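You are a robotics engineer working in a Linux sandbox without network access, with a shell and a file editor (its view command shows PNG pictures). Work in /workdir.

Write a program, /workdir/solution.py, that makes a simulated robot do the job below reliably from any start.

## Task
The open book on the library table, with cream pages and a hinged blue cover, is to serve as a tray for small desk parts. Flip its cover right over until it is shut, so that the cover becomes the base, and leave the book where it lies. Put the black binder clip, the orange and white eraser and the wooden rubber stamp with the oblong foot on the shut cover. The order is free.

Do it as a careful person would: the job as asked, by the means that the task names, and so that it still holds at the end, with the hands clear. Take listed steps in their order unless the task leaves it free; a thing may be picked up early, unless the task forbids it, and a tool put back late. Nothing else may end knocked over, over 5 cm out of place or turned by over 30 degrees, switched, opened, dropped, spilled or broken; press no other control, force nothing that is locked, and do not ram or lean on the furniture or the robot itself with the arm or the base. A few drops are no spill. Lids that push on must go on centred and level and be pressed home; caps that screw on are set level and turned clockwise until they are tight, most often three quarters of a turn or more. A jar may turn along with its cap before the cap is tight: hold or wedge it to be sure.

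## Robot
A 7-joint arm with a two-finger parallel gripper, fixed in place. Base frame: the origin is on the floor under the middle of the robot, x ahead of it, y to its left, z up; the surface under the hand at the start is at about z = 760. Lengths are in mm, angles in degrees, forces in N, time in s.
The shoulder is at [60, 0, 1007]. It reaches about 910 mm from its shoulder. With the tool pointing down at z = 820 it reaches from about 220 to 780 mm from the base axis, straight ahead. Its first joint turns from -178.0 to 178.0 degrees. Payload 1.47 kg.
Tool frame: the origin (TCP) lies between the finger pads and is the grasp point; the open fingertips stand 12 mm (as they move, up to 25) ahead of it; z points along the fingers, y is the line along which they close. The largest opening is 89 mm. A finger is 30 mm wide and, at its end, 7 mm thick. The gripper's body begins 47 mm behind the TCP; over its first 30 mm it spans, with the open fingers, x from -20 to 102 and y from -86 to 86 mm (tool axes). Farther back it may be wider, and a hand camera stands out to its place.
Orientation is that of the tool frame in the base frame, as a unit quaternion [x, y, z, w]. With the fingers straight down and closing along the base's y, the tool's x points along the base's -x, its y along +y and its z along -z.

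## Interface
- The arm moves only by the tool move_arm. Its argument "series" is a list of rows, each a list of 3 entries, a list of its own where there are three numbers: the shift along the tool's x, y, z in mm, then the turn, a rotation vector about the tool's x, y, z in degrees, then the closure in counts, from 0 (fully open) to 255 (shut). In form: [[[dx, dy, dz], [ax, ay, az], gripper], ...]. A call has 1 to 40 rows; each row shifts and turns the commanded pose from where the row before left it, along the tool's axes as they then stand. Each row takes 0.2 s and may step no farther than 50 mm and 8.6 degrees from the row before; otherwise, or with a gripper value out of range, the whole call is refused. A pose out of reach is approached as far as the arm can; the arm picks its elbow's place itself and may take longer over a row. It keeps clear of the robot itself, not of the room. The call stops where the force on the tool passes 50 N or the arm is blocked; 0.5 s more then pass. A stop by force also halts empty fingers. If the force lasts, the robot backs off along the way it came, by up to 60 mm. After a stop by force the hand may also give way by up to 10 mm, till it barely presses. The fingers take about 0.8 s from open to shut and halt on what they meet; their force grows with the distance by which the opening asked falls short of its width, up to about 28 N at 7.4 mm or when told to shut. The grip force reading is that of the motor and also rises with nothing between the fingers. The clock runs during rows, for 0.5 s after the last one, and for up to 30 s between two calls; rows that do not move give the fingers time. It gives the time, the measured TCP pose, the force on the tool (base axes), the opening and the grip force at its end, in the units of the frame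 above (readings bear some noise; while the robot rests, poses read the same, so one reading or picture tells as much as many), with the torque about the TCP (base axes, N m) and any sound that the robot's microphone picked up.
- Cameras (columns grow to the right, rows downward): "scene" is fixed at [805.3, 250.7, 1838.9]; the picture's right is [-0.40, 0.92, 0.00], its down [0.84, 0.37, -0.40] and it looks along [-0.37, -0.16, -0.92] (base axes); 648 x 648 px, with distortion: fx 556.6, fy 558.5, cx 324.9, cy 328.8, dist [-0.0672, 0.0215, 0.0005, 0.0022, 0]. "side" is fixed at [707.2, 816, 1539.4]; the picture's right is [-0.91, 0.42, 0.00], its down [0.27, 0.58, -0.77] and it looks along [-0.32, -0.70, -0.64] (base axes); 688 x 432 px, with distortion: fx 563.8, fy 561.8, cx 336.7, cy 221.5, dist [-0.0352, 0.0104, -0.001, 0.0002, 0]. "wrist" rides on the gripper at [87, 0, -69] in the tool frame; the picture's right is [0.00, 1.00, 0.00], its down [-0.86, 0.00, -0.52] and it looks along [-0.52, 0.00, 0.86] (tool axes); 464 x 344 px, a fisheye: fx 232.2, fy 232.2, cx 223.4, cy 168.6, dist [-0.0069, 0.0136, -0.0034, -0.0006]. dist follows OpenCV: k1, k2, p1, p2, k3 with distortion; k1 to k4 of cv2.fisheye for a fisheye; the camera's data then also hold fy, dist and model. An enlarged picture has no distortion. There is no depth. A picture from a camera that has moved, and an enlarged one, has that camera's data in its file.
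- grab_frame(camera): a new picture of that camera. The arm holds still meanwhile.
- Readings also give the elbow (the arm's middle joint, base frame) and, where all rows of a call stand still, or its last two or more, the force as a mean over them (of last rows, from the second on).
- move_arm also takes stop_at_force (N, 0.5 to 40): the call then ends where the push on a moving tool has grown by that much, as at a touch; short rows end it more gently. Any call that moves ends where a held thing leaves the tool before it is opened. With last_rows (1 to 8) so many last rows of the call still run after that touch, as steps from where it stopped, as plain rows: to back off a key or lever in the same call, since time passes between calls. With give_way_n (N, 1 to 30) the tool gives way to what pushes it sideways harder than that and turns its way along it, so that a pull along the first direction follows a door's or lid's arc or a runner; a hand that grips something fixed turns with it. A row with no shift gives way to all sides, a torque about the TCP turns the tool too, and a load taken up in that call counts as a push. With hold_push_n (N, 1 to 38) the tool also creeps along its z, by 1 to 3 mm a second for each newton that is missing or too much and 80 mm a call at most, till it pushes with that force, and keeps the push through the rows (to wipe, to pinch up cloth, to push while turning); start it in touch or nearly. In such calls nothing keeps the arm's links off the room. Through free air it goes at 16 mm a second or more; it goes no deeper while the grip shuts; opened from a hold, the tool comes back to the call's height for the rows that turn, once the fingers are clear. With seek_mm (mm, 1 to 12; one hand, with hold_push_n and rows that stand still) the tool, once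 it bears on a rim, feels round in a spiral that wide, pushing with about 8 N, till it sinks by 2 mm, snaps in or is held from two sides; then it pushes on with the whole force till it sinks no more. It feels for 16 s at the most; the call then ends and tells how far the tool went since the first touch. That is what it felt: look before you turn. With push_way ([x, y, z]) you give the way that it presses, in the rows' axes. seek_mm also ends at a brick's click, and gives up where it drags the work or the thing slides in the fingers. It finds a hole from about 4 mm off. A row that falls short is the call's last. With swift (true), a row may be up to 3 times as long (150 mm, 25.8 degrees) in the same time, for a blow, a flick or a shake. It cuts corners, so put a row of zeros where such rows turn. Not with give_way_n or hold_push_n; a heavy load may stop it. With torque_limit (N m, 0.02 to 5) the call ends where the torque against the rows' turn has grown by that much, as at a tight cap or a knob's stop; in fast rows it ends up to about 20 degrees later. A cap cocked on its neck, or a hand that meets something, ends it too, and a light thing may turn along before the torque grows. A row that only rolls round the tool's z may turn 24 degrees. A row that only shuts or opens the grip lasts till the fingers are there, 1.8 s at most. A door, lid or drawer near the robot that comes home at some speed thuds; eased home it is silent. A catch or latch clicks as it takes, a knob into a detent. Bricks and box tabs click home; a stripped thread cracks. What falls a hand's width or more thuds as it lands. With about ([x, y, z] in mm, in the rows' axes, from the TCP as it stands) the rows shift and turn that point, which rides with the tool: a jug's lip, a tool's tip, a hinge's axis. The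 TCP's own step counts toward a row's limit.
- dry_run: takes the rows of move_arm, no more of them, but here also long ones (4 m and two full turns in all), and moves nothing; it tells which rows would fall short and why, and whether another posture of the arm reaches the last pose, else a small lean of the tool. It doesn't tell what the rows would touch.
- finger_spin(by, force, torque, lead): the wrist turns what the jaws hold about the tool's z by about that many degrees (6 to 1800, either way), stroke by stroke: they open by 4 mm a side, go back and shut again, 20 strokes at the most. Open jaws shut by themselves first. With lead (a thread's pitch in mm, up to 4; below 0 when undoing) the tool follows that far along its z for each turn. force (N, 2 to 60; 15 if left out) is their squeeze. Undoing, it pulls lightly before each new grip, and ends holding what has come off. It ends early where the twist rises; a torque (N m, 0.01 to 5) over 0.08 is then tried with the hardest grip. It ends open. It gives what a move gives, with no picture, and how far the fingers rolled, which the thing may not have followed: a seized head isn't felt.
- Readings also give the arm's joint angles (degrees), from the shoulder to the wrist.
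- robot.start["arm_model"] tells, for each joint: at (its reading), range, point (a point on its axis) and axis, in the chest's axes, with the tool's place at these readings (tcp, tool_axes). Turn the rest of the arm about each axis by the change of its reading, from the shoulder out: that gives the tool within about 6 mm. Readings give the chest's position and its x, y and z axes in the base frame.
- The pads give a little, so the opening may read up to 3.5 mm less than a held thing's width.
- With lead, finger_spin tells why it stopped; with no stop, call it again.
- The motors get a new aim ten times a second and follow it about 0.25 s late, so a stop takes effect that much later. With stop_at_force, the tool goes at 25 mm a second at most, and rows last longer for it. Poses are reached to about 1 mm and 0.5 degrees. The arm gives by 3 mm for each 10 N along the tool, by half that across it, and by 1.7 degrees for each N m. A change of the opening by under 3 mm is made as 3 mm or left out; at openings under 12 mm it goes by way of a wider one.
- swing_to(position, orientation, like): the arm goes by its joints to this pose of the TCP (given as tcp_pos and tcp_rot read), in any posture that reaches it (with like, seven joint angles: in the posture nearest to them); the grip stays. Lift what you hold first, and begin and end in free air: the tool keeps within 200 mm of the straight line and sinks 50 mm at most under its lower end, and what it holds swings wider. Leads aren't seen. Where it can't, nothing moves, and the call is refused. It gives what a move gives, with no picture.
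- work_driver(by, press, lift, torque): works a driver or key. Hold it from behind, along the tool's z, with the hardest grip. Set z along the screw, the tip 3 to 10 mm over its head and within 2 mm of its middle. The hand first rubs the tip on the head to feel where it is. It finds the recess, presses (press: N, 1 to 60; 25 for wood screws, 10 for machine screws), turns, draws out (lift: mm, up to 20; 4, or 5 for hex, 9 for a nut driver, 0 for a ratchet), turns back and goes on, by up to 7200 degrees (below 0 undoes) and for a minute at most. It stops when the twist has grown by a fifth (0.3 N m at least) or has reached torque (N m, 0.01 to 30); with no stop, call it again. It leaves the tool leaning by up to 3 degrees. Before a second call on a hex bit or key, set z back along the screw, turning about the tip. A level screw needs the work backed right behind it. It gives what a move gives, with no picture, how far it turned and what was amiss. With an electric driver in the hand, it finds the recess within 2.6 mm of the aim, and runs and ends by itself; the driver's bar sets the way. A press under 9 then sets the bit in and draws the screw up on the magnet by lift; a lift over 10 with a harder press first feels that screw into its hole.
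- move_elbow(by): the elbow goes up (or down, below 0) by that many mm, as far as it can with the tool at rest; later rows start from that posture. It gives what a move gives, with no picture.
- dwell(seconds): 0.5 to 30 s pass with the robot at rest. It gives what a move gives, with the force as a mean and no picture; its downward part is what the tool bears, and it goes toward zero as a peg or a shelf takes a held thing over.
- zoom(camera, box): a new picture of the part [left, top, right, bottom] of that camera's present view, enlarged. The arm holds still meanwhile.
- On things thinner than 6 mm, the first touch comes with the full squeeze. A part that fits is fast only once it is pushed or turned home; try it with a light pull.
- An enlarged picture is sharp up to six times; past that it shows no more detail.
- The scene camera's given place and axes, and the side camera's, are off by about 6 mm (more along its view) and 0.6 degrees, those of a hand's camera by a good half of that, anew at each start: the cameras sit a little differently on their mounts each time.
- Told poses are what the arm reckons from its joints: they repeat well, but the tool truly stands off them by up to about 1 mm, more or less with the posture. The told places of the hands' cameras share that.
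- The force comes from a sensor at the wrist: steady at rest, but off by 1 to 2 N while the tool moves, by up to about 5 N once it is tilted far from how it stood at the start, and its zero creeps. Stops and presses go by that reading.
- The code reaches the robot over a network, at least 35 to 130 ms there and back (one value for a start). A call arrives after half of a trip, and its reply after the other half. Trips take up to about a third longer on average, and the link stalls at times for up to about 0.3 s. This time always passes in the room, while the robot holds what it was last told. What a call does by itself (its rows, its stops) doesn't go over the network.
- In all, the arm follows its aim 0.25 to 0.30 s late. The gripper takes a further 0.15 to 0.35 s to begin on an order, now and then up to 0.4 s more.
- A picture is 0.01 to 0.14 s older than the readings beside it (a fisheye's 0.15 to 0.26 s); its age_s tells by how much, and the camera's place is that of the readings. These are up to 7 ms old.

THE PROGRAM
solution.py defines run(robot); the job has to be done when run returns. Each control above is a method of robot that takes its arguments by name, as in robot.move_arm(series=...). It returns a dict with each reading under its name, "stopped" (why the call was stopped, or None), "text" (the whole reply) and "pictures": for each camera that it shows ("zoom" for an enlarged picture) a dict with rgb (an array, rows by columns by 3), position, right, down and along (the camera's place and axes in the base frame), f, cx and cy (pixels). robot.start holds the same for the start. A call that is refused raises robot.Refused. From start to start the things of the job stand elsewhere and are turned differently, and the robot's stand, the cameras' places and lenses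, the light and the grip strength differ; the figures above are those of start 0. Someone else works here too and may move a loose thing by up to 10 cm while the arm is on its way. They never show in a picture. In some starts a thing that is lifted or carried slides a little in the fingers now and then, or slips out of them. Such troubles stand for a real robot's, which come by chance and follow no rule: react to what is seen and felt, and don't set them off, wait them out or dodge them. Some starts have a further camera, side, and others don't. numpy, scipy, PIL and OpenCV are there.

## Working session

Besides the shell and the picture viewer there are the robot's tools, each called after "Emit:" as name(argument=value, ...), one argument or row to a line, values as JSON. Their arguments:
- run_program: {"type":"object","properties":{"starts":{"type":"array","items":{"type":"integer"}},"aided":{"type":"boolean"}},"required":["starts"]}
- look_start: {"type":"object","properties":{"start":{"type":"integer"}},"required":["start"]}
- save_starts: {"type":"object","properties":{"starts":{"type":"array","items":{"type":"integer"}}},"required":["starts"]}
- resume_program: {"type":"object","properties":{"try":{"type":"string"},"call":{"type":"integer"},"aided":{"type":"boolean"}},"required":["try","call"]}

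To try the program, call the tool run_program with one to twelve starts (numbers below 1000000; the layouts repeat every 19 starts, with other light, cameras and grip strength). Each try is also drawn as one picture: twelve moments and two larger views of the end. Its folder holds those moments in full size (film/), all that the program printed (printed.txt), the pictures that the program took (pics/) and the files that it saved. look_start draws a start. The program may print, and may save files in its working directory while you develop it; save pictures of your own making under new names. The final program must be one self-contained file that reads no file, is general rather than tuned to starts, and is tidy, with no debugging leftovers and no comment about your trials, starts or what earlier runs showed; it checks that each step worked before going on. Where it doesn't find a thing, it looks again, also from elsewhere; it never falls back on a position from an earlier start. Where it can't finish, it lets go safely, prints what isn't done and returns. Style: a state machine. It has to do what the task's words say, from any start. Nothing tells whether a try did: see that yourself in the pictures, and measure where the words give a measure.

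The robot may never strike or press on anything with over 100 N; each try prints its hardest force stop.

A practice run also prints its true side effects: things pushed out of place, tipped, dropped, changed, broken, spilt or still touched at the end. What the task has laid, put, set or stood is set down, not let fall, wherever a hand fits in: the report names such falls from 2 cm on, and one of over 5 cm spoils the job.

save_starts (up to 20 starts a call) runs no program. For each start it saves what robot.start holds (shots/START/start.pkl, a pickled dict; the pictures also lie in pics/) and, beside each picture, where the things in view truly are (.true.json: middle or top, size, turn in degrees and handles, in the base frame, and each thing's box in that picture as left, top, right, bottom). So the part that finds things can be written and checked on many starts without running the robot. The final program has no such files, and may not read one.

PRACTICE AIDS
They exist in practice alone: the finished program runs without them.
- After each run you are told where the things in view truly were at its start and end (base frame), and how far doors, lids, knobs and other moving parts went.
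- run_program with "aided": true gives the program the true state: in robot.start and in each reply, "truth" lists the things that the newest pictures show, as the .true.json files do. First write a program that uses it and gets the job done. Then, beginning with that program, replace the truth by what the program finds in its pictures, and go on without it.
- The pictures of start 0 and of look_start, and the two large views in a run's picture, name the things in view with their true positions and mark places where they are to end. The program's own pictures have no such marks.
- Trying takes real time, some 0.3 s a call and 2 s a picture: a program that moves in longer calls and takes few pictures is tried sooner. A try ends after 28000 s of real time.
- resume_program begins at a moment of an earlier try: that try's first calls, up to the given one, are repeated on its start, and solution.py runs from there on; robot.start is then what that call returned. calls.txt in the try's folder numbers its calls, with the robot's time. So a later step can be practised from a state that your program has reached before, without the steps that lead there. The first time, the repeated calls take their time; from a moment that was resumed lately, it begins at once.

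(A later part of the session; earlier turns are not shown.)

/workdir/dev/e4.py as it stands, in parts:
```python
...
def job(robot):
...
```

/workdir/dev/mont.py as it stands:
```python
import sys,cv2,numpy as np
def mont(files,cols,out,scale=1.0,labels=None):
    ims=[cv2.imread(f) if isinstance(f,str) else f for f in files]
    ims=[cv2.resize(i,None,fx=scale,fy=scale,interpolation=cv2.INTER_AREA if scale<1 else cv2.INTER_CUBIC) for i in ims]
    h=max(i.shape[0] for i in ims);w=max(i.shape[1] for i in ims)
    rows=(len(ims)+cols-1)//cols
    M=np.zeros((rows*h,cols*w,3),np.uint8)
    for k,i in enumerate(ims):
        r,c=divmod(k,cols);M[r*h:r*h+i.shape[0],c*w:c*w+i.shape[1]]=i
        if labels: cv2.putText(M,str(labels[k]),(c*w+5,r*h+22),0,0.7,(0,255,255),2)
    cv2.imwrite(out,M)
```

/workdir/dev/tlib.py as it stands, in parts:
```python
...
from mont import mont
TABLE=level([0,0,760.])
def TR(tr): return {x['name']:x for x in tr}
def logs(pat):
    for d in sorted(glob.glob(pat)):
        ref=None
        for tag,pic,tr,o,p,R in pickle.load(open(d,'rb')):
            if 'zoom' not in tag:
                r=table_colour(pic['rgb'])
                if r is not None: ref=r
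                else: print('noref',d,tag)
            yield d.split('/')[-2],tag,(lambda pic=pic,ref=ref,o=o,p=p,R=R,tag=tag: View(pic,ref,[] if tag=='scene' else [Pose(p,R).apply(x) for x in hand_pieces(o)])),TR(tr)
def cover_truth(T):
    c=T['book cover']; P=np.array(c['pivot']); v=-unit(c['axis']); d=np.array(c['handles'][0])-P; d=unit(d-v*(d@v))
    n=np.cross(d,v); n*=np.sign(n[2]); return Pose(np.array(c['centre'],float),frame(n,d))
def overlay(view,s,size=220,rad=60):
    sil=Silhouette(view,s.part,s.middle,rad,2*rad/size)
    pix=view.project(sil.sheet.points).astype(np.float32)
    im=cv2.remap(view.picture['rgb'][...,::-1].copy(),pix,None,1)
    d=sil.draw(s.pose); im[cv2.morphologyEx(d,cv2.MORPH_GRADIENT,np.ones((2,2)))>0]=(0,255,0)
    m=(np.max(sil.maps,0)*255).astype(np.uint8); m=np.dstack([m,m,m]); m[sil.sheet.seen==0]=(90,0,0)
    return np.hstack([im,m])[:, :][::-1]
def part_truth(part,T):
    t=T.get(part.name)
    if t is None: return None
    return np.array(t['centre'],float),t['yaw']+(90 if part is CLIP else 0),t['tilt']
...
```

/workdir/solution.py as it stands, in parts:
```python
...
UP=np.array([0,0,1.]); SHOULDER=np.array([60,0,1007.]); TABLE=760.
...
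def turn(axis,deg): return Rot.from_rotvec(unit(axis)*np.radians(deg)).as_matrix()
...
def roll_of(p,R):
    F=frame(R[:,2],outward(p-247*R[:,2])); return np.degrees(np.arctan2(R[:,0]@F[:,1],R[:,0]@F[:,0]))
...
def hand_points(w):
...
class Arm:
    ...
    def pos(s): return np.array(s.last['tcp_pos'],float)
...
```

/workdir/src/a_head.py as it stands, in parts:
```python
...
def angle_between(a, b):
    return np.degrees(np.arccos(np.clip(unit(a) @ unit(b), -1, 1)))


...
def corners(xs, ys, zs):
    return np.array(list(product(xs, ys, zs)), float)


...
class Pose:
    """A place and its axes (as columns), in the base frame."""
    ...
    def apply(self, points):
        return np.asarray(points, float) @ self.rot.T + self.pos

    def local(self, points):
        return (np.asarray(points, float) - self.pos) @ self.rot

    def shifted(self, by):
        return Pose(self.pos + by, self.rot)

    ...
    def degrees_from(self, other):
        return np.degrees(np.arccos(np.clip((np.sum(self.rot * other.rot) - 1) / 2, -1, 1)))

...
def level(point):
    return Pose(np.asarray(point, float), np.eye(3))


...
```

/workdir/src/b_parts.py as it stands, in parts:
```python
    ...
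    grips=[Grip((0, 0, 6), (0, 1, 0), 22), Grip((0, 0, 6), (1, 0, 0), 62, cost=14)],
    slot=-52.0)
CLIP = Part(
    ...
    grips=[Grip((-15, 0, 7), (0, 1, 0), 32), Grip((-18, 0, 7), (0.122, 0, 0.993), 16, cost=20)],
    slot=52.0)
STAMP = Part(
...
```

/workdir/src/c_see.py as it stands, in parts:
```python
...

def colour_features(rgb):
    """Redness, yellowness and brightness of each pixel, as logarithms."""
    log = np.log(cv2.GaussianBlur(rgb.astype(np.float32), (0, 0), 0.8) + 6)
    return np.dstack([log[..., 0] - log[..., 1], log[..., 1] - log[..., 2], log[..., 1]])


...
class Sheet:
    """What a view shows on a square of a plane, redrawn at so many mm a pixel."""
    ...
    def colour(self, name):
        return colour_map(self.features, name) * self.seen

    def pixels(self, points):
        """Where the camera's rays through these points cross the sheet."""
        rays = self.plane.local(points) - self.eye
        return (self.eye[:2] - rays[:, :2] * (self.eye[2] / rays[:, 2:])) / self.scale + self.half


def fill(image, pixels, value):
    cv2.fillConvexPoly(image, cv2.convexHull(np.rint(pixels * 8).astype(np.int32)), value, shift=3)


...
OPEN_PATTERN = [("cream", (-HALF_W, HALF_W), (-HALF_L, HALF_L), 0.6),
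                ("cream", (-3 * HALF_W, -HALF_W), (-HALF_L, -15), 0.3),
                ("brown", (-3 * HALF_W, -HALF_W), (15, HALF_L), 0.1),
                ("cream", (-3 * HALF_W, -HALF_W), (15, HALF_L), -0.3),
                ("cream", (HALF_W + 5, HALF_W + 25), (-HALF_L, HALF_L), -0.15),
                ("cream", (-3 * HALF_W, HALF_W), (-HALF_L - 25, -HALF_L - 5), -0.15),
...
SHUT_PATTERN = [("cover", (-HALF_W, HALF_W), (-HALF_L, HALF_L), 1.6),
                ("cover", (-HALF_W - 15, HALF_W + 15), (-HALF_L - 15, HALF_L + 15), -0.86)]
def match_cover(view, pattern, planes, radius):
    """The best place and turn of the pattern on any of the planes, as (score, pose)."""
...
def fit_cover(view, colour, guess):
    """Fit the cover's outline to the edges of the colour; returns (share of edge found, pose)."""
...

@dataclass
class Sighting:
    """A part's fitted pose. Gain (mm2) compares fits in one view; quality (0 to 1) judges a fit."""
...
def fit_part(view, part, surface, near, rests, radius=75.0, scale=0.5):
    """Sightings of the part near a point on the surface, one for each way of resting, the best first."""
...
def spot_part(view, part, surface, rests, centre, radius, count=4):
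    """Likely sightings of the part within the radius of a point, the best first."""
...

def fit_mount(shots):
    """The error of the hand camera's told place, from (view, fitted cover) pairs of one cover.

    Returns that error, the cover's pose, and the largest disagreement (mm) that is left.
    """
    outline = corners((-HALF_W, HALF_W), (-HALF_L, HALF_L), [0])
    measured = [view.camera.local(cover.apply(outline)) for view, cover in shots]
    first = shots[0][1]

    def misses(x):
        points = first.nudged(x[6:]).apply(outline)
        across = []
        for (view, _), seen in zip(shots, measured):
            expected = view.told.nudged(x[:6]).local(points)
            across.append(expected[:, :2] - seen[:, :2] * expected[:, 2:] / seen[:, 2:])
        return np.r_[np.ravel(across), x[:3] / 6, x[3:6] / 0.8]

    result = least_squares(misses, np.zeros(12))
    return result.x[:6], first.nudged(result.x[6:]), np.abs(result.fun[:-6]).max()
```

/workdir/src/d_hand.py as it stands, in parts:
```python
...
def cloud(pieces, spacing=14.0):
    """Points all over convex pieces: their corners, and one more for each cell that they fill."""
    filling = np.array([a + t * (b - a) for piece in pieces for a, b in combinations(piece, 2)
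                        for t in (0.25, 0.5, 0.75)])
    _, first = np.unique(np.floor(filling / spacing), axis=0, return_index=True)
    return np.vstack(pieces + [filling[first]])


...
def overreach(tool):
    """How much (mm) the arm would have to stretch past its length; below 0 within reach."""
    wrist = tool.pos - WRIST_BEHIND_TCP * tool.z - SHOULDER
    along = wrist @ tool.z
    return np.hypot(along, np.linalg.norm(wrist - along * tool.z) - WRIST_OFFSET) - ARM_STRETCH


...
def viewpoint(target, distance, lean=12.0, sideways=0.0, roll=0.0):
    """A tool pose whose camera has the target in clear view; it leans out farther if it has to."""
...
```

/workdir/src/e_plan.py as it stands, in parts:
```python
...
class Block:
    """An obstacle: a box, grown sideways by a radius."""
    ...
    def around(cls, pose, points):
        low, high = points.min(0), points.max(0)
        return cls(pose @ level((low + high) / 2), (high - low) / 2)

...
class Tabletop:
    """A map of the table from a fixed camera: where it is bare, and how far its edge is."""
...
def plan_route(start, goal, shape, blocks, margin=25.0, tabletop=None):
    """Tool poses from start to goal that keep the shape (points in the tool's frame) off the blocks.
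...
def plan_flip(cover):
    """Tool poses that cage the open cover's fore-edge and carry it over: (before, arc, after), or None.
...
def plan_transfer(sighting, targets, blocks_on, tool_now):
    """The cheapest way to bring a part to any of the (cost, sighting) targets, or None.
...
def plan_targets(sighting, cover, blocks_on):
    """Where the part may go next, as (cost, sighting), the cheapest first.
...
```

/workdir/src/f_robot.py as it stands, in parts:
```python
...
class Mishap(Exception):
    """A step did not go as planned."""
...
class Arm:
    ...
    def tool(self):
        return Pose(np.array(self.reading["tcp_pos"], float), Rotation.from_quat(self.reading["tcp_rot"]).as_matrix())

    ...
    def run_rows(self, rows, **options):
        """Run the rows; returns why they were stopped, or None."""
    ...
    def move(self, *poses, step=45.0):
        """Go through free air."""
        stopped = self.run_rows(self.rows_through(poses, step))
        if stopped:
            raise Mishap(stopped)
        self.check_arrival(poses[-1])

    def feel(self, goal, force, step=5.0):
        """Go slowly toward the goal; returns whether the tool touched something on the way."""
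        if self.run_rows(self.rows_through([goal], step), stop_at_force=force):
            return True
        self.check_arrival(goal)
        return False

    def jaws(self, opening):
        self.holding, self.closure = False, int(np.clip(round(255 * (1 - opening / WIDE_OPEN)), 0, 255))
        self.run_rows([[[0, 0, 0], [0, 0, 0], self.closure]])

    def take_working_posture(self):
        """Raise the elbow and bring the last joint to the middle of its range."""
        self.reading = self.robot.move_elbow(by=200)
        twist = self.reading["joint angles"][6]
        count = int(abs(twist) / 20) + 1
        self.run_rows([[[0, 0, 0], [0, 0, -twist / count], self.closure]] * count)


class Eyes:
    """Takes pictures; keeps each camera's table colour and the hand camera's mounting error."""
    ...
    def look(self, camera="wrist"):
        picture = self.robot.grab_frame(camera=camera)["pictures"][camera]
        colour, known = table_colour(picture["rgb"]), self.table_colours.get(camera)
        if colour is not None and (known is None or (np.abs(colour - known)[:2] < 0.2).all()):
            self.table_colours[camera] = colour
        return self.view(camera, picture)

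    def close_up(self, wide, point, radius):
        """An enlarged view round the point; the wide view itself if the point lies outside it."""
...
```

```bash
cd /workdir && python - <<'EOF'
s=open('src/c_see.py').read()
s=s.replace('''def colour_features(rgb):''','''USUAL_TABLE_COLOUR = np.array([0.5, 0.56, 4.45])


def colour_features(rgb):''',1)
s=s.replace('''@dataclass
class Sighting:''','''def find_cover(view, near, radius):
    """The book's cover round a point, roughly: (pose, whether it is shut), or None."""
    planes = [level([*near[:2], TABLE_Z + height]) for height in range(30, 151, 30)]
    score, pose, shut = max(((*match_cover(view, pattern, planes, radius), pattern is SHUT_PATTERN)
                             for pattern in (OPEN_PATTERN, SHUT_PATTERN)), key=lambda match: match[0])
    return (pose, shut) if score > 0.5 else None


def find_tin(view, cover):
    """Middle of the top and radius of the round tin that shows under the shut book, or None."""
    sheet = Sheet(view, level(cover.pos - 35 * UP), 170, 2.0)
    book = np.zeros(sheet.seen.shape, np.uint8)
    fill(book, sheet.pixels(cover.apply(corners((-HALF_W, HALF_W), (-HALF_L, HALF_L), (0, -26)))), 1)
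    tin = cv2.morphologyEx((sheet.colour("tin") > 0.5) * (1 - book), cv2.MORPH_OPEN, np.ones((3, 3)))
    _, patches = cv2.connectedComponents(tin | cv2.dilate(book, np.ones((9, 9))))
    points = sheet.points[(patches == patches[sheet.half, sheet.half]) & (tin > 0)]
    if len(points) < 300:
        return None
    (x, y), radius = cv2.minEnclosingCircle(points[:, :2].astype(np.float32))
    return np.array([x, y, points[0, 2]]), radius


@dataclass
class Sighting:''')
open('src/c_see.py','w').write(s)
EOF
cat > src/g_job.py <<'EOF'
# ---------------------------------------------------------------- the job

class State(Enum):
    PREPARE = auto()
    FIND_BOOK = auto()
    CALIBRATE = auto()
    SHUT_COVER = auto()
    INSPECT = auto()
    FIND_PART = auto()
    AIM = auto()
    GRIP = auto()
    CARRY = auto()
    SET_DOWN = auto()
    RECOVER = auto()
    END = auto()


MOST_STEPS, MOST_FLIPS, MOST_SEARCHES, MOST_MISHAPS = 200, 4, 10, 20
GOOD_FIT, UPRIGHT_BONUS = 0.6, 40.0


class Job:
    """The state machine. Each state is a method that does one step, checks it and names the next."""

    def __init__(self, robot):
        self.robot, self.arm = robot, Arm(robot)
        self.eyes = Eyes(robot, self.arm)
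        self.tabletop = self.cover = self.tin = None
        self.shut = self.calibrated = False
        self.seen = {}                  # part -> its latest sighting
        self.placed, self.fallen, self.given_up = set(), set(), set()
        self.part = self.transfer = self.looked_from = None
        self.evidence = Counter()       # rest -> summed gain of the part in hand, since it last moved
        self.tries = Counter()

    def run(self):
        state = State.PREPARE
        for _ in range(MOST_STEPS):
            if state is State.END or self.tries["mishaps"] > MOST_MISHAPS:
                break
            try:
                state = getattr(self, state.name.lower())()
            except (Mishap, self.robot.Refused) as trouble:
                print(f"{state.name}: {trouble}")
                self.tries["mishaps"] += 1
                if isinstance(trouble, Slipped):
                    self.arm.holding = False
                state = State.RECOVER
        self.end(state is State.END)

    # ---- what is known about the table

    def obstacles(self, surface=TABLE, without=None):
        """The other parts and, for work off the cover, the book on its tin."""
        blocks = [Block.around(sighting.pose, points) for part, sighting in self.seen.items()
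                  if part is not without for _, points in part.pieces]
        if self.cover is None or surface is not TABLE:
            return blocks
        blocks.append(Block.around(self.cover, corners((-HALF_W, HALF_W), (-HALF_L, HALF_L), (0, -28 if self.shut else -4))))
        if not self.shut:
            blocks.append(Block.around(self.cover, corners((-3 * HALF_W, -HALF_W), (-HALF_L, HALF_L), (10, -130))))
        elif self.tin:
            blocks.append(Block(level(self.tin[0] - 100 * UP), np.array([0, 0, 102.0]), self.tin[1]))
        else:
            blocks.append(Block(self.cover.shifted(-90 * UP), np.array([HALF_W, HALF_L, 60]), 20.0))
        return blocks

    def travel(self, goal):
        shape = hand_points(round(self.arm.opening))
        self.arm.move(*plan_route(self.arm.tool, goal, shape, self.obstacles(), margin=35.0))

    def rests_of(self, part):
        return list(part.rests) if part in self.fallen else ["upright"]

    def survey(self):
        """Views of the table: from the fixed cameras first, then from the hand, all round."""
        for camera in self.eyes.fixed:
            yield self.eyes.look(camera)
        for bearing in (0, 30, -30, 60, -60):
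            target = (SHOULDER + turn(UP, bearing) @ (600, 0, 0)) * (1, 1, 0) + TABLE.pos
            self.travel(viewpoint(target, 480, lean=25))
            yield self.eyes.look()

    def measure_cover(self, near):
        """Look down on the book and fit its cover; returns the close view, or None if it is not there."""
        self.travel(viewpoint(near, 340))
        wide = self.eyes.look()
        found = find_cover(wide, near, 200)
        if found is None:
            return None
        rough, shut = found
        view = self.eyes.close_up(wide, rough.pos, 165)
        share, cover = fit_cover(view, "cover" if shut else "cream", rough)
        if share < 0.55 or angle_between(cover.z, UP) > 30:
            return None
        self.cover, self.shut = cover, shut
        return view

    def note_parts(self, view, parts, centre, radius):
        """Update the places of these parts from a view, where it shows them well."""
        for part in parts:
            found = spot_part(view, part, TABLE, self.rests_of(part), centre, radius)
            if found and found[0].quality > GOOD_FIT:
                self.seen[part] = found[0]

    def sight_part(self, near, surface, radius):
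        """Look for the part in hand round a point with the hand's camera; returns whether it is seen."""
        part, rests = self.part, self.rests_of(self.part)
        wide = self.eyes.look()
        for rough in spot_part(wide, part, surface, rests, near, radius)[:2]:
            fits = fit_part(self.eyes.close_up(wide, rough.middle, 75), part, surface, rough.middle, rests, 65)
            if fits[0].quality < GOOD_FIT:
                continue
            if part not in self.seen or np.linalg.norm(fits[0].middle - self.seen[part].middle) > 30:
                self.evidence.clear()
            self.evidence.update({fit.rest: fit.gain + UPRIGHT_BONUS * (fit.rest == "upright") for fit in fits})
            self.seen[part] = max(fits, key=lambda fit: self.evidence[fit.rest])
            for other in set(self.seen) - self.placed - {part}:
                self.note_parts(wide, [other], self.seen[other].middle, 130)
            return True
        return False

    def lower_and_let_go(self, release, surface):
        """Lower the held part until it bears on the surface, open the fingers and draw them back."""
        height = np.inf
        for _ in range(4):
            if not self.arm.feel(release.shifted(-14 * surface.z), 2, step=1.5):
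                raise Mishap(f"the {self.part.name} met nothing where it was to stand")
            before, height = height, (self.arm.tool.pos - release.pos) @ surface.z
            if height < 5 or before - height < 2.5:
                break
        if height > 18:
            raise Mishap(f"the {self.part.name} met something too early")
        self.arm.jaws(min(WIDE_OPEN, self.transfer.width + 16))
        self.arm.move(self.arm.tool.shifted(-80 * self.arm.tool.z), step=20)

    def carry_to(self, release, surface):
        part, transfer = self.part, self.transfer
        shape = np.vstack([hand_points(transfer.width), transfer.held.apply(cloud([p for _, p in part.pieces] + part.wires))])
        lifted, above = self.arm.tool.shifted(40 * UP), release.shifted(25 * surface.z)
        route = plan_route(lifted, above, shape, self.obstacles(without=part), tabletop=self.tabletop)
        self.arm.move(lifted, *route)

    # ---- the states

    def prepare(self):
        self.arm.take_working_posture()
        self.arm.jaws(WIDE_OPEN)
        return State.FIND_BOOK

    def find_book(self):
        self.tries["book"] += 1
        if self.tries["book"] > 3 * MOST_FLIPS:
            return State.END
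        if self.cover is None or not self.measure_cover(self.cover.pos):
            clues = (find_cover(view, SHOULDER + (300, 0, 0), 650) for view in self.survey())
            if not any(self.measure_cover(clue[0].pos) for clue in clues if clue):
                return State.END
        if self.shut:
            return State.INSPECT
        return State.SHUT_COVER if self.calibrated else State.CALIBRATE

    def calibrate(self):
        """See the open cover from three sides, which tells how the hand's camera sits on its mount."""
        self.calibrated, shots = True, []
        for lean, sideways, roll in ((12, 0, 0), (12, 18, 75), (12, -18, -75)):
            self.travel(viewpoint(self.cover.pos, 320, lean, sideways, roll))
            view = self.eyes.close_up(self.eyes.look(), self.cover.pos, 145)
            share, cover = fit_cover(view, "cream", self.cover)
            if share > 0.6:
                shots.append((view, cover))
        if len(shots) >= 2:
            mount_error, cover, disagreement = fit_mount(shots)
            if disagreement < 3:
                self.eyes.mount_error, self.cover = mount_error, cover
                return State.SHUT_COVER
        return State.FIND_BOOK

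    def shut_cover(self):
        self.tries["flips"] += 1
        flip = plan_flip(self.cover)
        if flip is None or self.tries["flips"] > MOST_FLIPS:
            return State.END
        before, arc, after = flip
        self.arm.jaws(CAGE_OPENING)
        self.travel(before)
        share, cover = fit_cover(self.eyes.close_up(self.eyes.look(), self.cover.pos, 140), "cream", self.cover)
        if share < 0.35 or np.linalg.norm(cover.pos - self.cover.pos) > 10:
            raise Mishap("the cover is not where it was")
        if self.arm.feel(arc[0], 4):
            raise Mishap("a finger met the cover's edge")
        self.arm.move(*arc, step=20)
        self.arm.move(after, step=3)
        self.arm.move(after.shifted(80 * UP))
        self.arm.jaws(WIDE_OPEN)
        self.cover, self.shut = self.cover @ Pose(np.array([-2 * HALF_W, 0, 5]), np.eye(3)), True
        return State.INSPECT

    def inspect(self):
        """Check that the book is shut, see which parts lie well on it, and choose the next one."""
        view = self.measure_cover(self.cover.pos)
        if view is None or not self.shut:
            return State.FIND_BOOK
        self.tin = find_tin(view, self.cover) or self.tin
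        self.placed.clear()
        for part in PARTS:
            if part in self.seen and self.seen[part].surface is not TABLE:
                del self.seen[part]
                self.fallen.add(part)
            sighting = part_on_cover(view, part, self.cover)
            if sighting:
                self.seen[part] = sighting
                footprint = np.abs(self.cover.local(sighting.pose.apply(part.points))[:, :2])
                if sighting.rest == "upright" and (footprint < (HALF_W, HALF_L)).all():
                    self.placed.add(part)
        left = [part for part in PARTS if part not in self.placed | self.given_up]
        if not left:
            return State.END
        scene = self.eyes.look("scene")
        self.tabletop = self.tabletop or Tabletop(scene)
        on_table = [part for part in left if part not in self.seen or self.seen[part].surface is TABLE]
        self.note_parts(scene, on_table, SHOULDER + (300, 0, 0), 650)
        self.part = left[0]
        return State.FIND_PART

    def find_part(self):
        part = self.part
        self.tries[part] += 1
        self.evidence.clear()
        self.looked_from = None
        if self.tries[part] <= MOST_SEARCHES:
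            for near, surface in self.clues():
                self.travel(viewpoint(near, 320, lean=20))
                if self.sight_part(near, surface, 160):
                    return State.AIM
        self.given_up.add(part)
        return State.INSPECT

    def clues(self):
        """Places where the part in hand may be, the likeliest first."""
        part = self.part
        if part in self.seen:
            yield self.seen[part].middle, self.seen[part].surface
        self.fallen.add(part)
        for view in self.survey():
            for rough in spot_part(view, part, TABLE, self.rests_of(part), SHOULDER + (300, 0, 0), 650)[:2]:
                if rough.quality > 0.45:
                    yield rough.middle, TABLE

    def aim(self):
        """Plan the transfer, and go on looking from over the grip until the plan holds still."""
        part, sighting = self.part, self.seen[self.part]

        def blocks_on(surface):
            return self.obstacles(surface, without=part)

        targets = plan_targets(sighting, self.cover, blocks_on)
        self.transfer = targets and plan_transfer(sighting, targets, blocks_on, self.arm.tool)
        if not self.transfer:
            self.tries[part] += 2
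            raise Mishap(f"no way to take the {part.name} where it lies")
        hover = self.transfer.hover
        self.arm.jaws(self.transfer.opening)
        self.travel(hover)
        last, self.looked_from = self.looked_from, hover
        if last and np.linalg.norm(last.pos - hover.pos) < 20 and last.degrees_from(hover) < 20:
            return State.GRIP
        return State.AIM if self.sight_part(sighting.middle, sighting.surface, 130) else State.FIND_PART

    def grip(self):
        part, transfer = self.part, self.transfer
        source = transfer.source
        touched = self.arm.feel(transfer.grip, 6)
        view = self.eyes.close_up(self.eyes.look(), source.middle, 65)
        fit = fit_part(view, part, source.surface, source.middle, [source.rest], 60)[0]
        there = fit.quality > 0.45 and np.linalg.norm(fit.middle - source.middle) < 9
        if there and (not touched or np.linalg.norm(self.arm.tool.pos - transfer.grip.pos) < 4):
            self.arm.jaws(0)
            if abs(self.arm.opening - transfer.width) < 5:
                self.arm.holding = True
                return State.CARRY
            self.fallen.add(part)
            self.arm.jaws(transfer.opening)
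        print(f"GRIP: the {part.name} was not between the fingers")
        self.arm.move(transfer.hover, step=20)
        return State.FIND_PART

    def carry(self):
        self.fallen.add(self.part)
        self.carry_to(self.transfer.release, self.transfer.target.surface)
        return State.SET_DOWN

    def set_down(self):
        target = self.transfer.target
        self.lower_and_let_go(self.transfer.release, target.surface)
        self.seen[self.part] = target
        self.arm.jaws(WIDE_OPEN)
        return State.FIND_PART if target.surface is TABLE else State.INSPECT

    def recover(self):
        """Put a held part back where it came from, free the fingers, and take stock again."""
        if self.arm.holding:
            self.tries["returns"] += 1
            self.carry_to(self.transfer.grip, self.transfer.source.surface)
            self.lower_and_let_go(self.transfer.grip, self.transfer.source.surface)
        else:
            self.arm.run_rows([[[0, 0, -15], [0, 0, 0], self.arm.closure]] * 4)
        self.arm.jaws(WIDE_OPEN)
        return State.INSPECT if self.shut else State.FIND_BOOK

    def end(self, hands_clear):
        if not hands_clear:
            try:
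                self.recover()
            except (Mishap, self.robot.Refused) as trouble:
                print(f"END: {trouble}")
        missing = [] if self.shut else ["the cover is not shut"]
        missing += [f"the {part.name} is not on the cover" for part in PARTS if part not in self.placed]
        print("Not done: " + "; ".join(missing) if missing else "Done: the book is shut, with all three parts on it.")


def run(robot):
    Job(robot).run()
EOF
python - <<'EOF'
s=open('/workdir/src/c_see.py').read()
s=s.replace('''def fit_mount(shots):''','''def part_on_cover(view, part, cover):
    """The part's sighting on the shut cover, or None."""
    rests = list(part.rests)
    for rough in spot_part(view, part, cover, rests, cover.pos, 125, count=3):
        fits = fit_part(view, part, cover, rough.middle, rests, 65)
        best = max(fits, key=lambda fit: fit.gain + UPRIGHT_BONUS * (fit.rest == "upright"))
        if best.quality > GOOD_FIT and (np.abs(cover.local(best.middle)[:2]) < (HALF_W, HALF_L)).all():
            return best
    return None


def fit_mount(shots):''')
s=s.replace('''USUAL_TABLE_COLOUR = np.array([0.5, 0.56, 4.45])
''','''USUAL_TABLE_COLOUR = np.array([0.5, 0.56, 4.45])
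GOOD_FIT, UPRIGHT_BONUS = 0.6, 40.0
''')
open('/workdir/src/c_see.py','w').write(s)
s=open('/workdir/src/g_job.py').read()
s=s.replace('GOOD_FIT, UPRIGHT_BONUS = 0.6, 40.0\n','')
open('/workdir/src/g_job.py','w').write(s)
s=open('/workdir/dev/tlib.py').read()
s=s.replace('[a-d]_','[a-z]_').replace('TABLE=level([0,0,760.])\n','')
open('/workdir/dev/tlib.py','w').write(s)
EOF
cd dev; cat > t9.py <<'EOF'
from tlib import *
ims=[]
for d,tag,mk,T in logs('/workdir/runs/00[5-7]*/log.pkl'):
    if tag not in('end zoom','shut zoom') or 'book cover' not in T or T['book cover']['now']>90: continue
    v=mk(); t=cover_truth(T); t0=time.time()
    rough,shut=find_cover(v,t.pos,200); q,c=fit_cover(v,'cover',rough); tin=find_tin(v,c); out=[]
    for part in PARTS:
        s=part_on_cover(v,part,c); tr=part_truth(part,T); on=tr is not None and tr[0][2]>860
        out.append(f"{part.name[:4]} {'ON' if on else '--'} "+(f'{s.rest[:4]} {s.quality:.2f} {np.linalg.norm((s.middle-tr[0])[:2]) if tr else -1:.0f}' if s else ''))
        if s and tag=='end zoom': ims.append(overlay(v,s,180,55))
    print(d,tag[:4],shut,round(q,2),tin and (np.round(t.local(tin[0])),round(tin[1])),' | '.join(out),f'{time.time()-t0:.1f}')
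mont(ims,3,'m.png')
EOF
python t9.py
```

```text
005_start5 shut True 0.92 (array([-31., -41., -51.]), 96) eras --  | bind --  | rubb --  1.3
005_start5 shut True 0.93 (array([-30., -41., -51.]), 96) eras ON upri 0.91 4 | bind --  | rubb --  1.4
005_start5 shut True 0.92 (array([-30., -41., -51.]), 97) eras ON upri 0.91 4 | bind ON upri 0.89 3 | rubb --  1.2
005_start5 end  True 0.92 (array([-30., -41., -51.]), 97) eras ON upri 0.92 4 | bind ON upri 0.85 3 | rubb ON upri 0.87 4 1.4
006_start2 shut True 0.92 (array([-49., -80., -55.]), 76) eras --  | bind --  | rubb --  1.6
006_start2 shut True 0.92 (array([-53., -77., -53.]), 75) eras ON upri 0.90 6 | bind --  | rubb --  1.6
006_start2 shut True 0.92 (array([-50., -80., -56.]), 77) eras ON upri 0.90 5 | bind ON upri 0.84 5 | rubb --  1.4
006_start2 end  True 0.92 (array([-50., -81., -56.]), 77) eras ON upri 0.90 4 | bind ON upri 0.72 4 | rubb ON upri 0.89 4 1.4
noref /workdir/runs/006_start4/log.pkl in
006_start4 shut True 0.92 (array([-48., -80., -54.]), 75) eras --  | bind --  | rubb --  1.3
006_start4 shut True 0.93 (array([-48., -79., -53.]), 75) eras --  | bind --  | rubb --  1.4
006_start4 shut True 0.92 (array([-47., -79., -54.]), 75) eras ON upri 0.89 4 | bind --  | rubb --  1.4
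006_start4 shut True 0.92 (array([-47., -79., -53.]), 75) eras ON upri 0.90 4 | bind ON upri 0.91 6 | rubb --  1.3
006_start4 end  True 0.92 (array([-32., -34., -43.]), 96) eras ON upri 0.90 4 | bind ON upri 0.91 6 | rubb ON upri 0.88 5 1.4
006_start6 shut True 0.91 (array([-30., -40., -44.]), 97) eras --  | bind --  | rubb --  1.2
006_start6 shut True 0.92 (array([-30., -39., -43.]), 97) eras ON upri 0.90 3 | bind --  | rubb --  1.4
006_start6 shut True 0.91 (array([-33., -41., -45.]), 96) eras ON upri 0.90 3 | bind ON upri 0.93 3 | rubb --  1.3
006_start6 end  True 0.91 (array([-30., -40., -44.]), 97) eras ON upri 0.90 3 | bind ON upri 0.93 2 | rubb ON upri 0.86 4 1.4
006_start7 shut True 0.93 (array([-33., -38., -43.]), 96) eras --  | bind --  | rubb --  1.2
006_start7 shut True 0.92 (array([-33., -39., -42.]), 96) eras --  | bind --  | rubb --  1.1
006_start7 shut True 0.92 (array([-33., -38., -43.]), 96) eras ON upri 0.90 2 | bind --  | rubb --  1.4
006_start7 shut True 0.93 (array([-32., -38., -43.]), 97) eras ON upri 0.90 1 | bind ON upri 0.87 1 | rubb --  1.2
006_start7 end  True 0.93 (array([-31., -37., -43.]), 97) eras ON upri 0.90 2 | bind ON upri 0.86 1 | rubb ON upri 0.88 2 1.5
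006_start9 shut True 0.92 (array([-34., -37., -44.]), 96) eras --  | bind --  | rubb --  1.4
006_start9 shut True 0.92 (array([-34., -37., -45.]), 97) eras ON upri 0.90 3 | bind --  | rubb --  1.4
006_start9 shut True 0.92 (array([-35., -37., -44.]), 96) eras ON upri 0.90 4 | bind ON upri 0.87 6 | rubb --  1.3
006_start9 end  True 0.92 (array([-33., -37., -45.]), 96) eras ON upri 0.90 2 | bind ON upri 0.87 3 | rubb ON upri 0.86 3 1.5
```

View /workdir/dev/m.png

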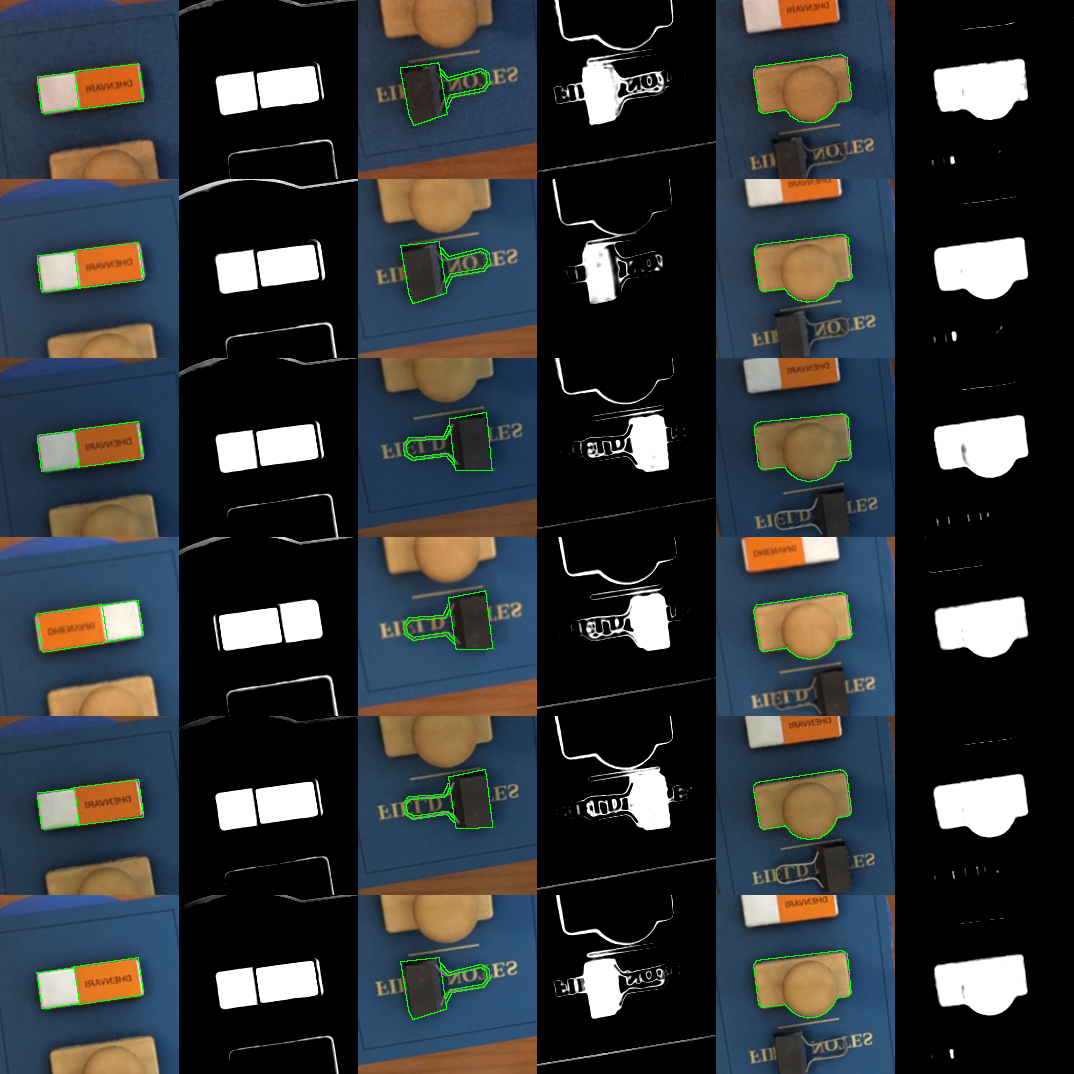

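```bash
cd /workdir && python - <<'EOF'
s=open('src/c_see.py').read()
a=s.index('def find_tin'); b=s.index('@dataclass\nclass Sighting')
s=s[:a]+'''def find_tin(view, cover):
    """Middle of the top and radius of the round tin that shows under the shut book, or None."""
    sheet = Sheet(view, level(cover.pos - 35 * UP), 170, 2.0)
    book = np.zeros(sheet.seen.shape, np.uint8)
    fill(book, sheet.pixels(cover.apply(corners((-HALF_W, HALF_W), (-HALF_L, HALF_L), (0, -26)))), 1)
    near = np.ones((7, 7))
    tin = cv2.morphologyEx((sheet.colour("tin") > 0.5) * (1 - book), cv2.MORPH_OPEN, np.ones((3, 3)))
    beside_table = cv2.dilate((sheet.colour("table") > 0.5).astype(np.uint8), near)
    rim = sheet.points[(tin - cv2.erode(tin, np.ones((3, 3)))) * beside_table > cv2.dilate(book, near)]
    if len(rim) < 40:
        return None
    result = least_squares(lambda c: np.r_[np.linalg.norm(rim[:, :2] - c[:2], axis=1) - c[2], c[2] - 100],
                           [*cover.pos[:2], 100.0], loss="soft_l1")
    if np.median(np.abs(result.fun)) > 3:
        return None
    return np.r_[result.x[:2], rim[0, 2]], result.x[2]


'''+s[b:]
open('src/c_see.py','w').write(s)
s=open('src/b_parts.py').read()
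s=s.replace('slot=-52.0','slot=XX').replace('slot=52.0','slot=-52.0').replace('slot=XX','slot=52.0')
open('src/b_parts.py','w').write(s)
EOF
cat > dev/hook.py <<'EOF'


# ======================= dev hook (not in the final file)
import pickle, time, traceback
LOG = []; LINES = []; TRUTH = {}
def say(*a): LINES.append(' '.join(str(x) for x in a))
def r1(v): return np.round(np.asarray(v, float), 1).tolist()
class Spy:
    def __init__(s, robot): s.r = robot; s.start = robot.start; s.Refused = robot.Refused; s.tag = ''; s.n = 0; s.note(robot.start); s.job = None
    def note(s, rep):
        t = rep.get('truth') or []
        TRUTH.update({x['name']: x for x in t}); return t
    def __getattr__(s, name):
        def call(**k):
            rep = getattr(s.r, name)(**k); t = s.note(rep); s.n += 1
            a = s.job.arm
            if name in ('grab_frame', 'zoom'):
                pic = rep['pictures']['zoom' if name == 'zoom' else k['camera']]
                tag = s.tag + (' zoom' if name == 'zoom' else '') if k['camera'] == 'wrist' else k['camera']
                LOG.append((tag, pic, t, a.opening, a.tool.pos, a.tool.rot, s.job.eyes.mount_error.copy()))
            else:
                odd = [l for l in rep['text'].split('\n') if 'heard' in l or 'short' in l or 'sound' in l]
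                say('   call', s.n, name, len(k.get('series', [])), rep.get('time_s'), rep.get('tcp_pos'), 'F', rep.get('ft_force'), 'w', rep.get('opening'), 'q', [round(x) for x in rep['joint angles']], rep['stopped'] or '', odd or '')
            return rep
        return call
def wrap_state(name):
    f = getattr(Job, name)
    def g(self):
        self.robot.tag = name + (' ' + self.part.name if self.part and name != 'inspect' else ''); t0 = time.process_time()
        say('>>', self.robot.tag, 'call', self.robot.n, 'pic', len(LOG)); SEQ.append(name[:2] if name[0] != 'f' else name[0] + name[5])
        try: return f(self)
        finally:
            say('   cpu', round(time.process_time() - t0, 1))
            if name in ('find_book', 'calibrate', 'inspect') and self.cover and 'book cover' in TRUTH:
                say('   cover err', r1(self.cover.pos - TRUTH['book cover']['centre']), 'shut', self.shut, 'mount', r1(self.eyes.mount_error), 'tin', self.tin and (r1(self.tin[0]), round(self.tin[1])), [p.name for p in self.placed])
            if name == 'aim' and self.transfer:
                t = self.transfer
                say('   plan w', t.width, t.opening, 'tilt', round(angle_between(t.grip.z, -UP)), 'roll', round(roll_of(t.grip)), round(roll_of(t.release)), 'over', round(overreach(t.grip)), '->', t.target.rest, r1(t.target.surface.local(t.target.middle)))
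    setattr(Job, name, g)
SEQ = []
for _s in State:
    if _s is not State.END: wrap_state(_s.name.lower())
_fit_part = fit_part
def fit_part(view, part, surface, near, rests, radius=75.0, scale=0.5):
    f = _fit_part(view, part, surface, near, rests, radius, scale)
    if scale == 0.5 and f:
        t = TRUTH.get(part.name)
        say('   fit', part.name, f[0].rest, f'q{f[0].quality:.2f}', r1(f[0].middle), [(x.rest[:6], round(x.gain)) for x in f[:3]], t and ('err', r1(f[0].middle - t['centre']), 'tilt', t['tilt']))
    return f
_fit_cover = fit_cover
def fit_cover(view, colour, guess):
    q, p = _fit_cover(view, colour, guess); t = TRUTH.get('book cover')
    say('   fit_cover', colour, round(q, 2), r1(p.pos - guess.pos), t and r1(p.pos - t['centre']))
    return q, p
_fit_mount = fit_mount
def fit_mount(shots):
    r = _fit_mount(shots); say('   mount resid', round(r[2], 2)); return r
def run(robot):
    spy = Spy(robot); job = Job(spy); spy.job = job
    try:
        globals().get('experiment', Job.run)(job)
    except Exception:
        print(traceback.format_exc()[-900:])
    finally:
        print(' '.join(SEQ))
        pickle.dump(LOG, open('log.pkl', 'wb')); open('lines.txt', 'w').write('\n'.join(LINES) + '\n')
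EOF
cat > dev/build.sh <<'EOF'
#!/bin/sh
cd /workdir; cat src/[a-z]_*.py "$@" > solution.py; python -c "import ast;ast.parse(open('solution.py').read())" && wc -l solution.py
EOF
chmod +x dev/build.sh; dev/build.sh dev/hook.py; cd dev; sed -i 's/for tag,pic,tr,o,p,R in pickle.load/for tag,pic,tr,o,p,R,*m in pickle.load/; s/p=p,R=R,tag=tag: View/p=p,R=R,tag=tag,m=m: View/; s/for x in hand_pieces(o)\]))/for x in hand_pieces(o)],*([] if tag in("scene","side") else m)))/' tlib.py; python t9.py | cut -c1-75 | awk 'NR%2'
```

```text
1388 solution.py
005_start5 shut True 0.92 (array([-17., -33., -48.]), 97) eras --  | bind -
005_start5 shut True 0.92 (array([-17., -34., -48.]), 97) eras ON upri 0.91
006_start2 shut True 0.92 (array([-22., -32., -44.]), 96) eras --  | bind -
006_start2 shut True 0.92 (array([-22., -32., -44.]), 96) eras ON upri 0.90
noref /workdir/runs/006_start4/log.pkl in
006_start4 shut True 0.93 (array([-20., -26., -40.]), 97) eras --  | bind -
006_start4 shut True 0.92 (array([-19., -25., -40.]), 97) eras ON upri 0.90
006_start6 shut True 0.91 (array([-18., -33., -41.]), 97) eras --  | bind -
006_start6 shut True 0.91 (array([-18., -34., -42.]), 97) eras ON upri 0.90
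006_start7 shut True 0.93 (array([-20., -30., -40.]), 97) eras --  | bind -
006_start7 shut True 0.92 (array([-19., -30., -40.]), 97) eras ON upri 0.90
006_start7 end  True 0.93 (array([-19., -30., -40.]), 97) eras ON upri 0.90
006_start9 shut True 0.92 (array([-21., -30., -42.]), 97) eras ON upri 0.90
006_start9 end  True 0.92 (array([-21., -31., -42.]), 96) eras ON upri 0.90
```

Emit:
run_program(
  starts=[0,12],
  aided=true,
)

```text
start 0: the program ran to its end; ended at 166 s after 95 calls; force stops 0; side effects: none; picture: runs/011_start0/film.png
truly, at the start (base frame, mm): book cover middle [390.0, 375.0, 883.0], turned to 185.0 degrees (shut 0.0, open 185.0); binder clip middle [745.0, -38.0, 768.0], turned -167.0 degrees; eraser middle [626.0, -43.0, 766.0], turned -17.0 degrees; rubber stamp middle [763.0, -211.0, 799.0], turned 118.0 degrees; book middle [481.0, 281.0, 870.0], turned -45.0 degrees; lid middle [443.0, 267.0, 848.0], turned -45.0 degrees; biscuit tin middle [443.0, 267.0, 802.0], turned -45.0 degrees
truly, at the end (base frame, mm): book cover middle [486.0, 279.0, 882.0], turned to -0.0 degrees (shut 0.0, open 185.0); binder clip middle [452.0, 248.0, 901.0], turned -135.0 degrees; eraser middle [523.0, 318.0, 879.0], turned -46.0 degrees; rubber stamp middle [495.0, 288.0, 920.0], turned 133.0 degrees; book middle [482.0, 280.0, 869.0], turned -46.0 degrees; lid middle [443.0, 267.0, 847.0], turned -45.0 degrees; biscuit tin middle [443.0, 267.0, 802.0], turned -45.0 degrees
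truly, parts that move: book cover turns from 0 (shut) to 185 (open) degrees: 185 at the start, -0 to 185 on the way, -0 at the end; kitchen scale tare button slides from 0 (shut) to 2 (open) mm: -0 at the start, -0 to -0 on the way, -0 at the end
Done: the book is shut, with all three parts on it.
pr fb ca sh in fp ai ai gr ca se in fp ai ai gr ca se in fp ai ai gr ca se in

start 12: the program ran to its end; ended at 184 s after 115 calls; force stops 0; side effects: none; picture: runs/011_start12/film.png
truly, at the start (base frame, mm): book cover middle [425.0, 410.0, 883.0], turned to 185.0 degrees (shut 0.0, open 185.0); binder clip middle [641.0, -49.0, 768.0], turned 150.0 degrees; eraser middle [783.0, -47.0, 766.0], turned 88.0 degrees; rubber stamp middle [618.0, 211.0, 799.0], turned 98.0 degrees
truly, at the end (base frame, mm): book cover middle [522.0, 314.0, 882.0], turned to -0.0 degrees (shut 0.0, open 185.0); binder clip middle [486.0, 284.0, 901.0], turned 45.0 degrees; eraser middle [560.0, 353.0, 879.0], turned 133.0 degrees; rubber stamp middle [532.0, 326.0, 920.0], turned 131.0 degrees; book middle [517.0, 315.0, 869.0], turned -46.0 degrees; lid middle [479.0, 302.0, 847.0], turned -45.0 degrees; biscuit tin middle [479.0, 302.0, 802.0], turned -45.0 degrees
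truly, parts that move: book cover turns from 0 (shut) to 185 (open) degrees: 185 at the start, -0 to 185 on the way, -0 at the end; left table drawer slides from 0 (shut) to 281 (open) mm: 0 at the start, 0 to 0 on the way, 0 at the end; kitchen scale tare button slides from 0 (shut) to 2 (open) mm: -0 at the start, -0 to -0 on the way, -0 at the end
CARRY: the part slipped out of the fingers
Done: the book is shut, with all three parts on it.
pr fb ca sh in fp ai ai gr ca se in fp ai ai gr ca re in fp ai ai gr ca se in fp ai ai gr ca se in
```

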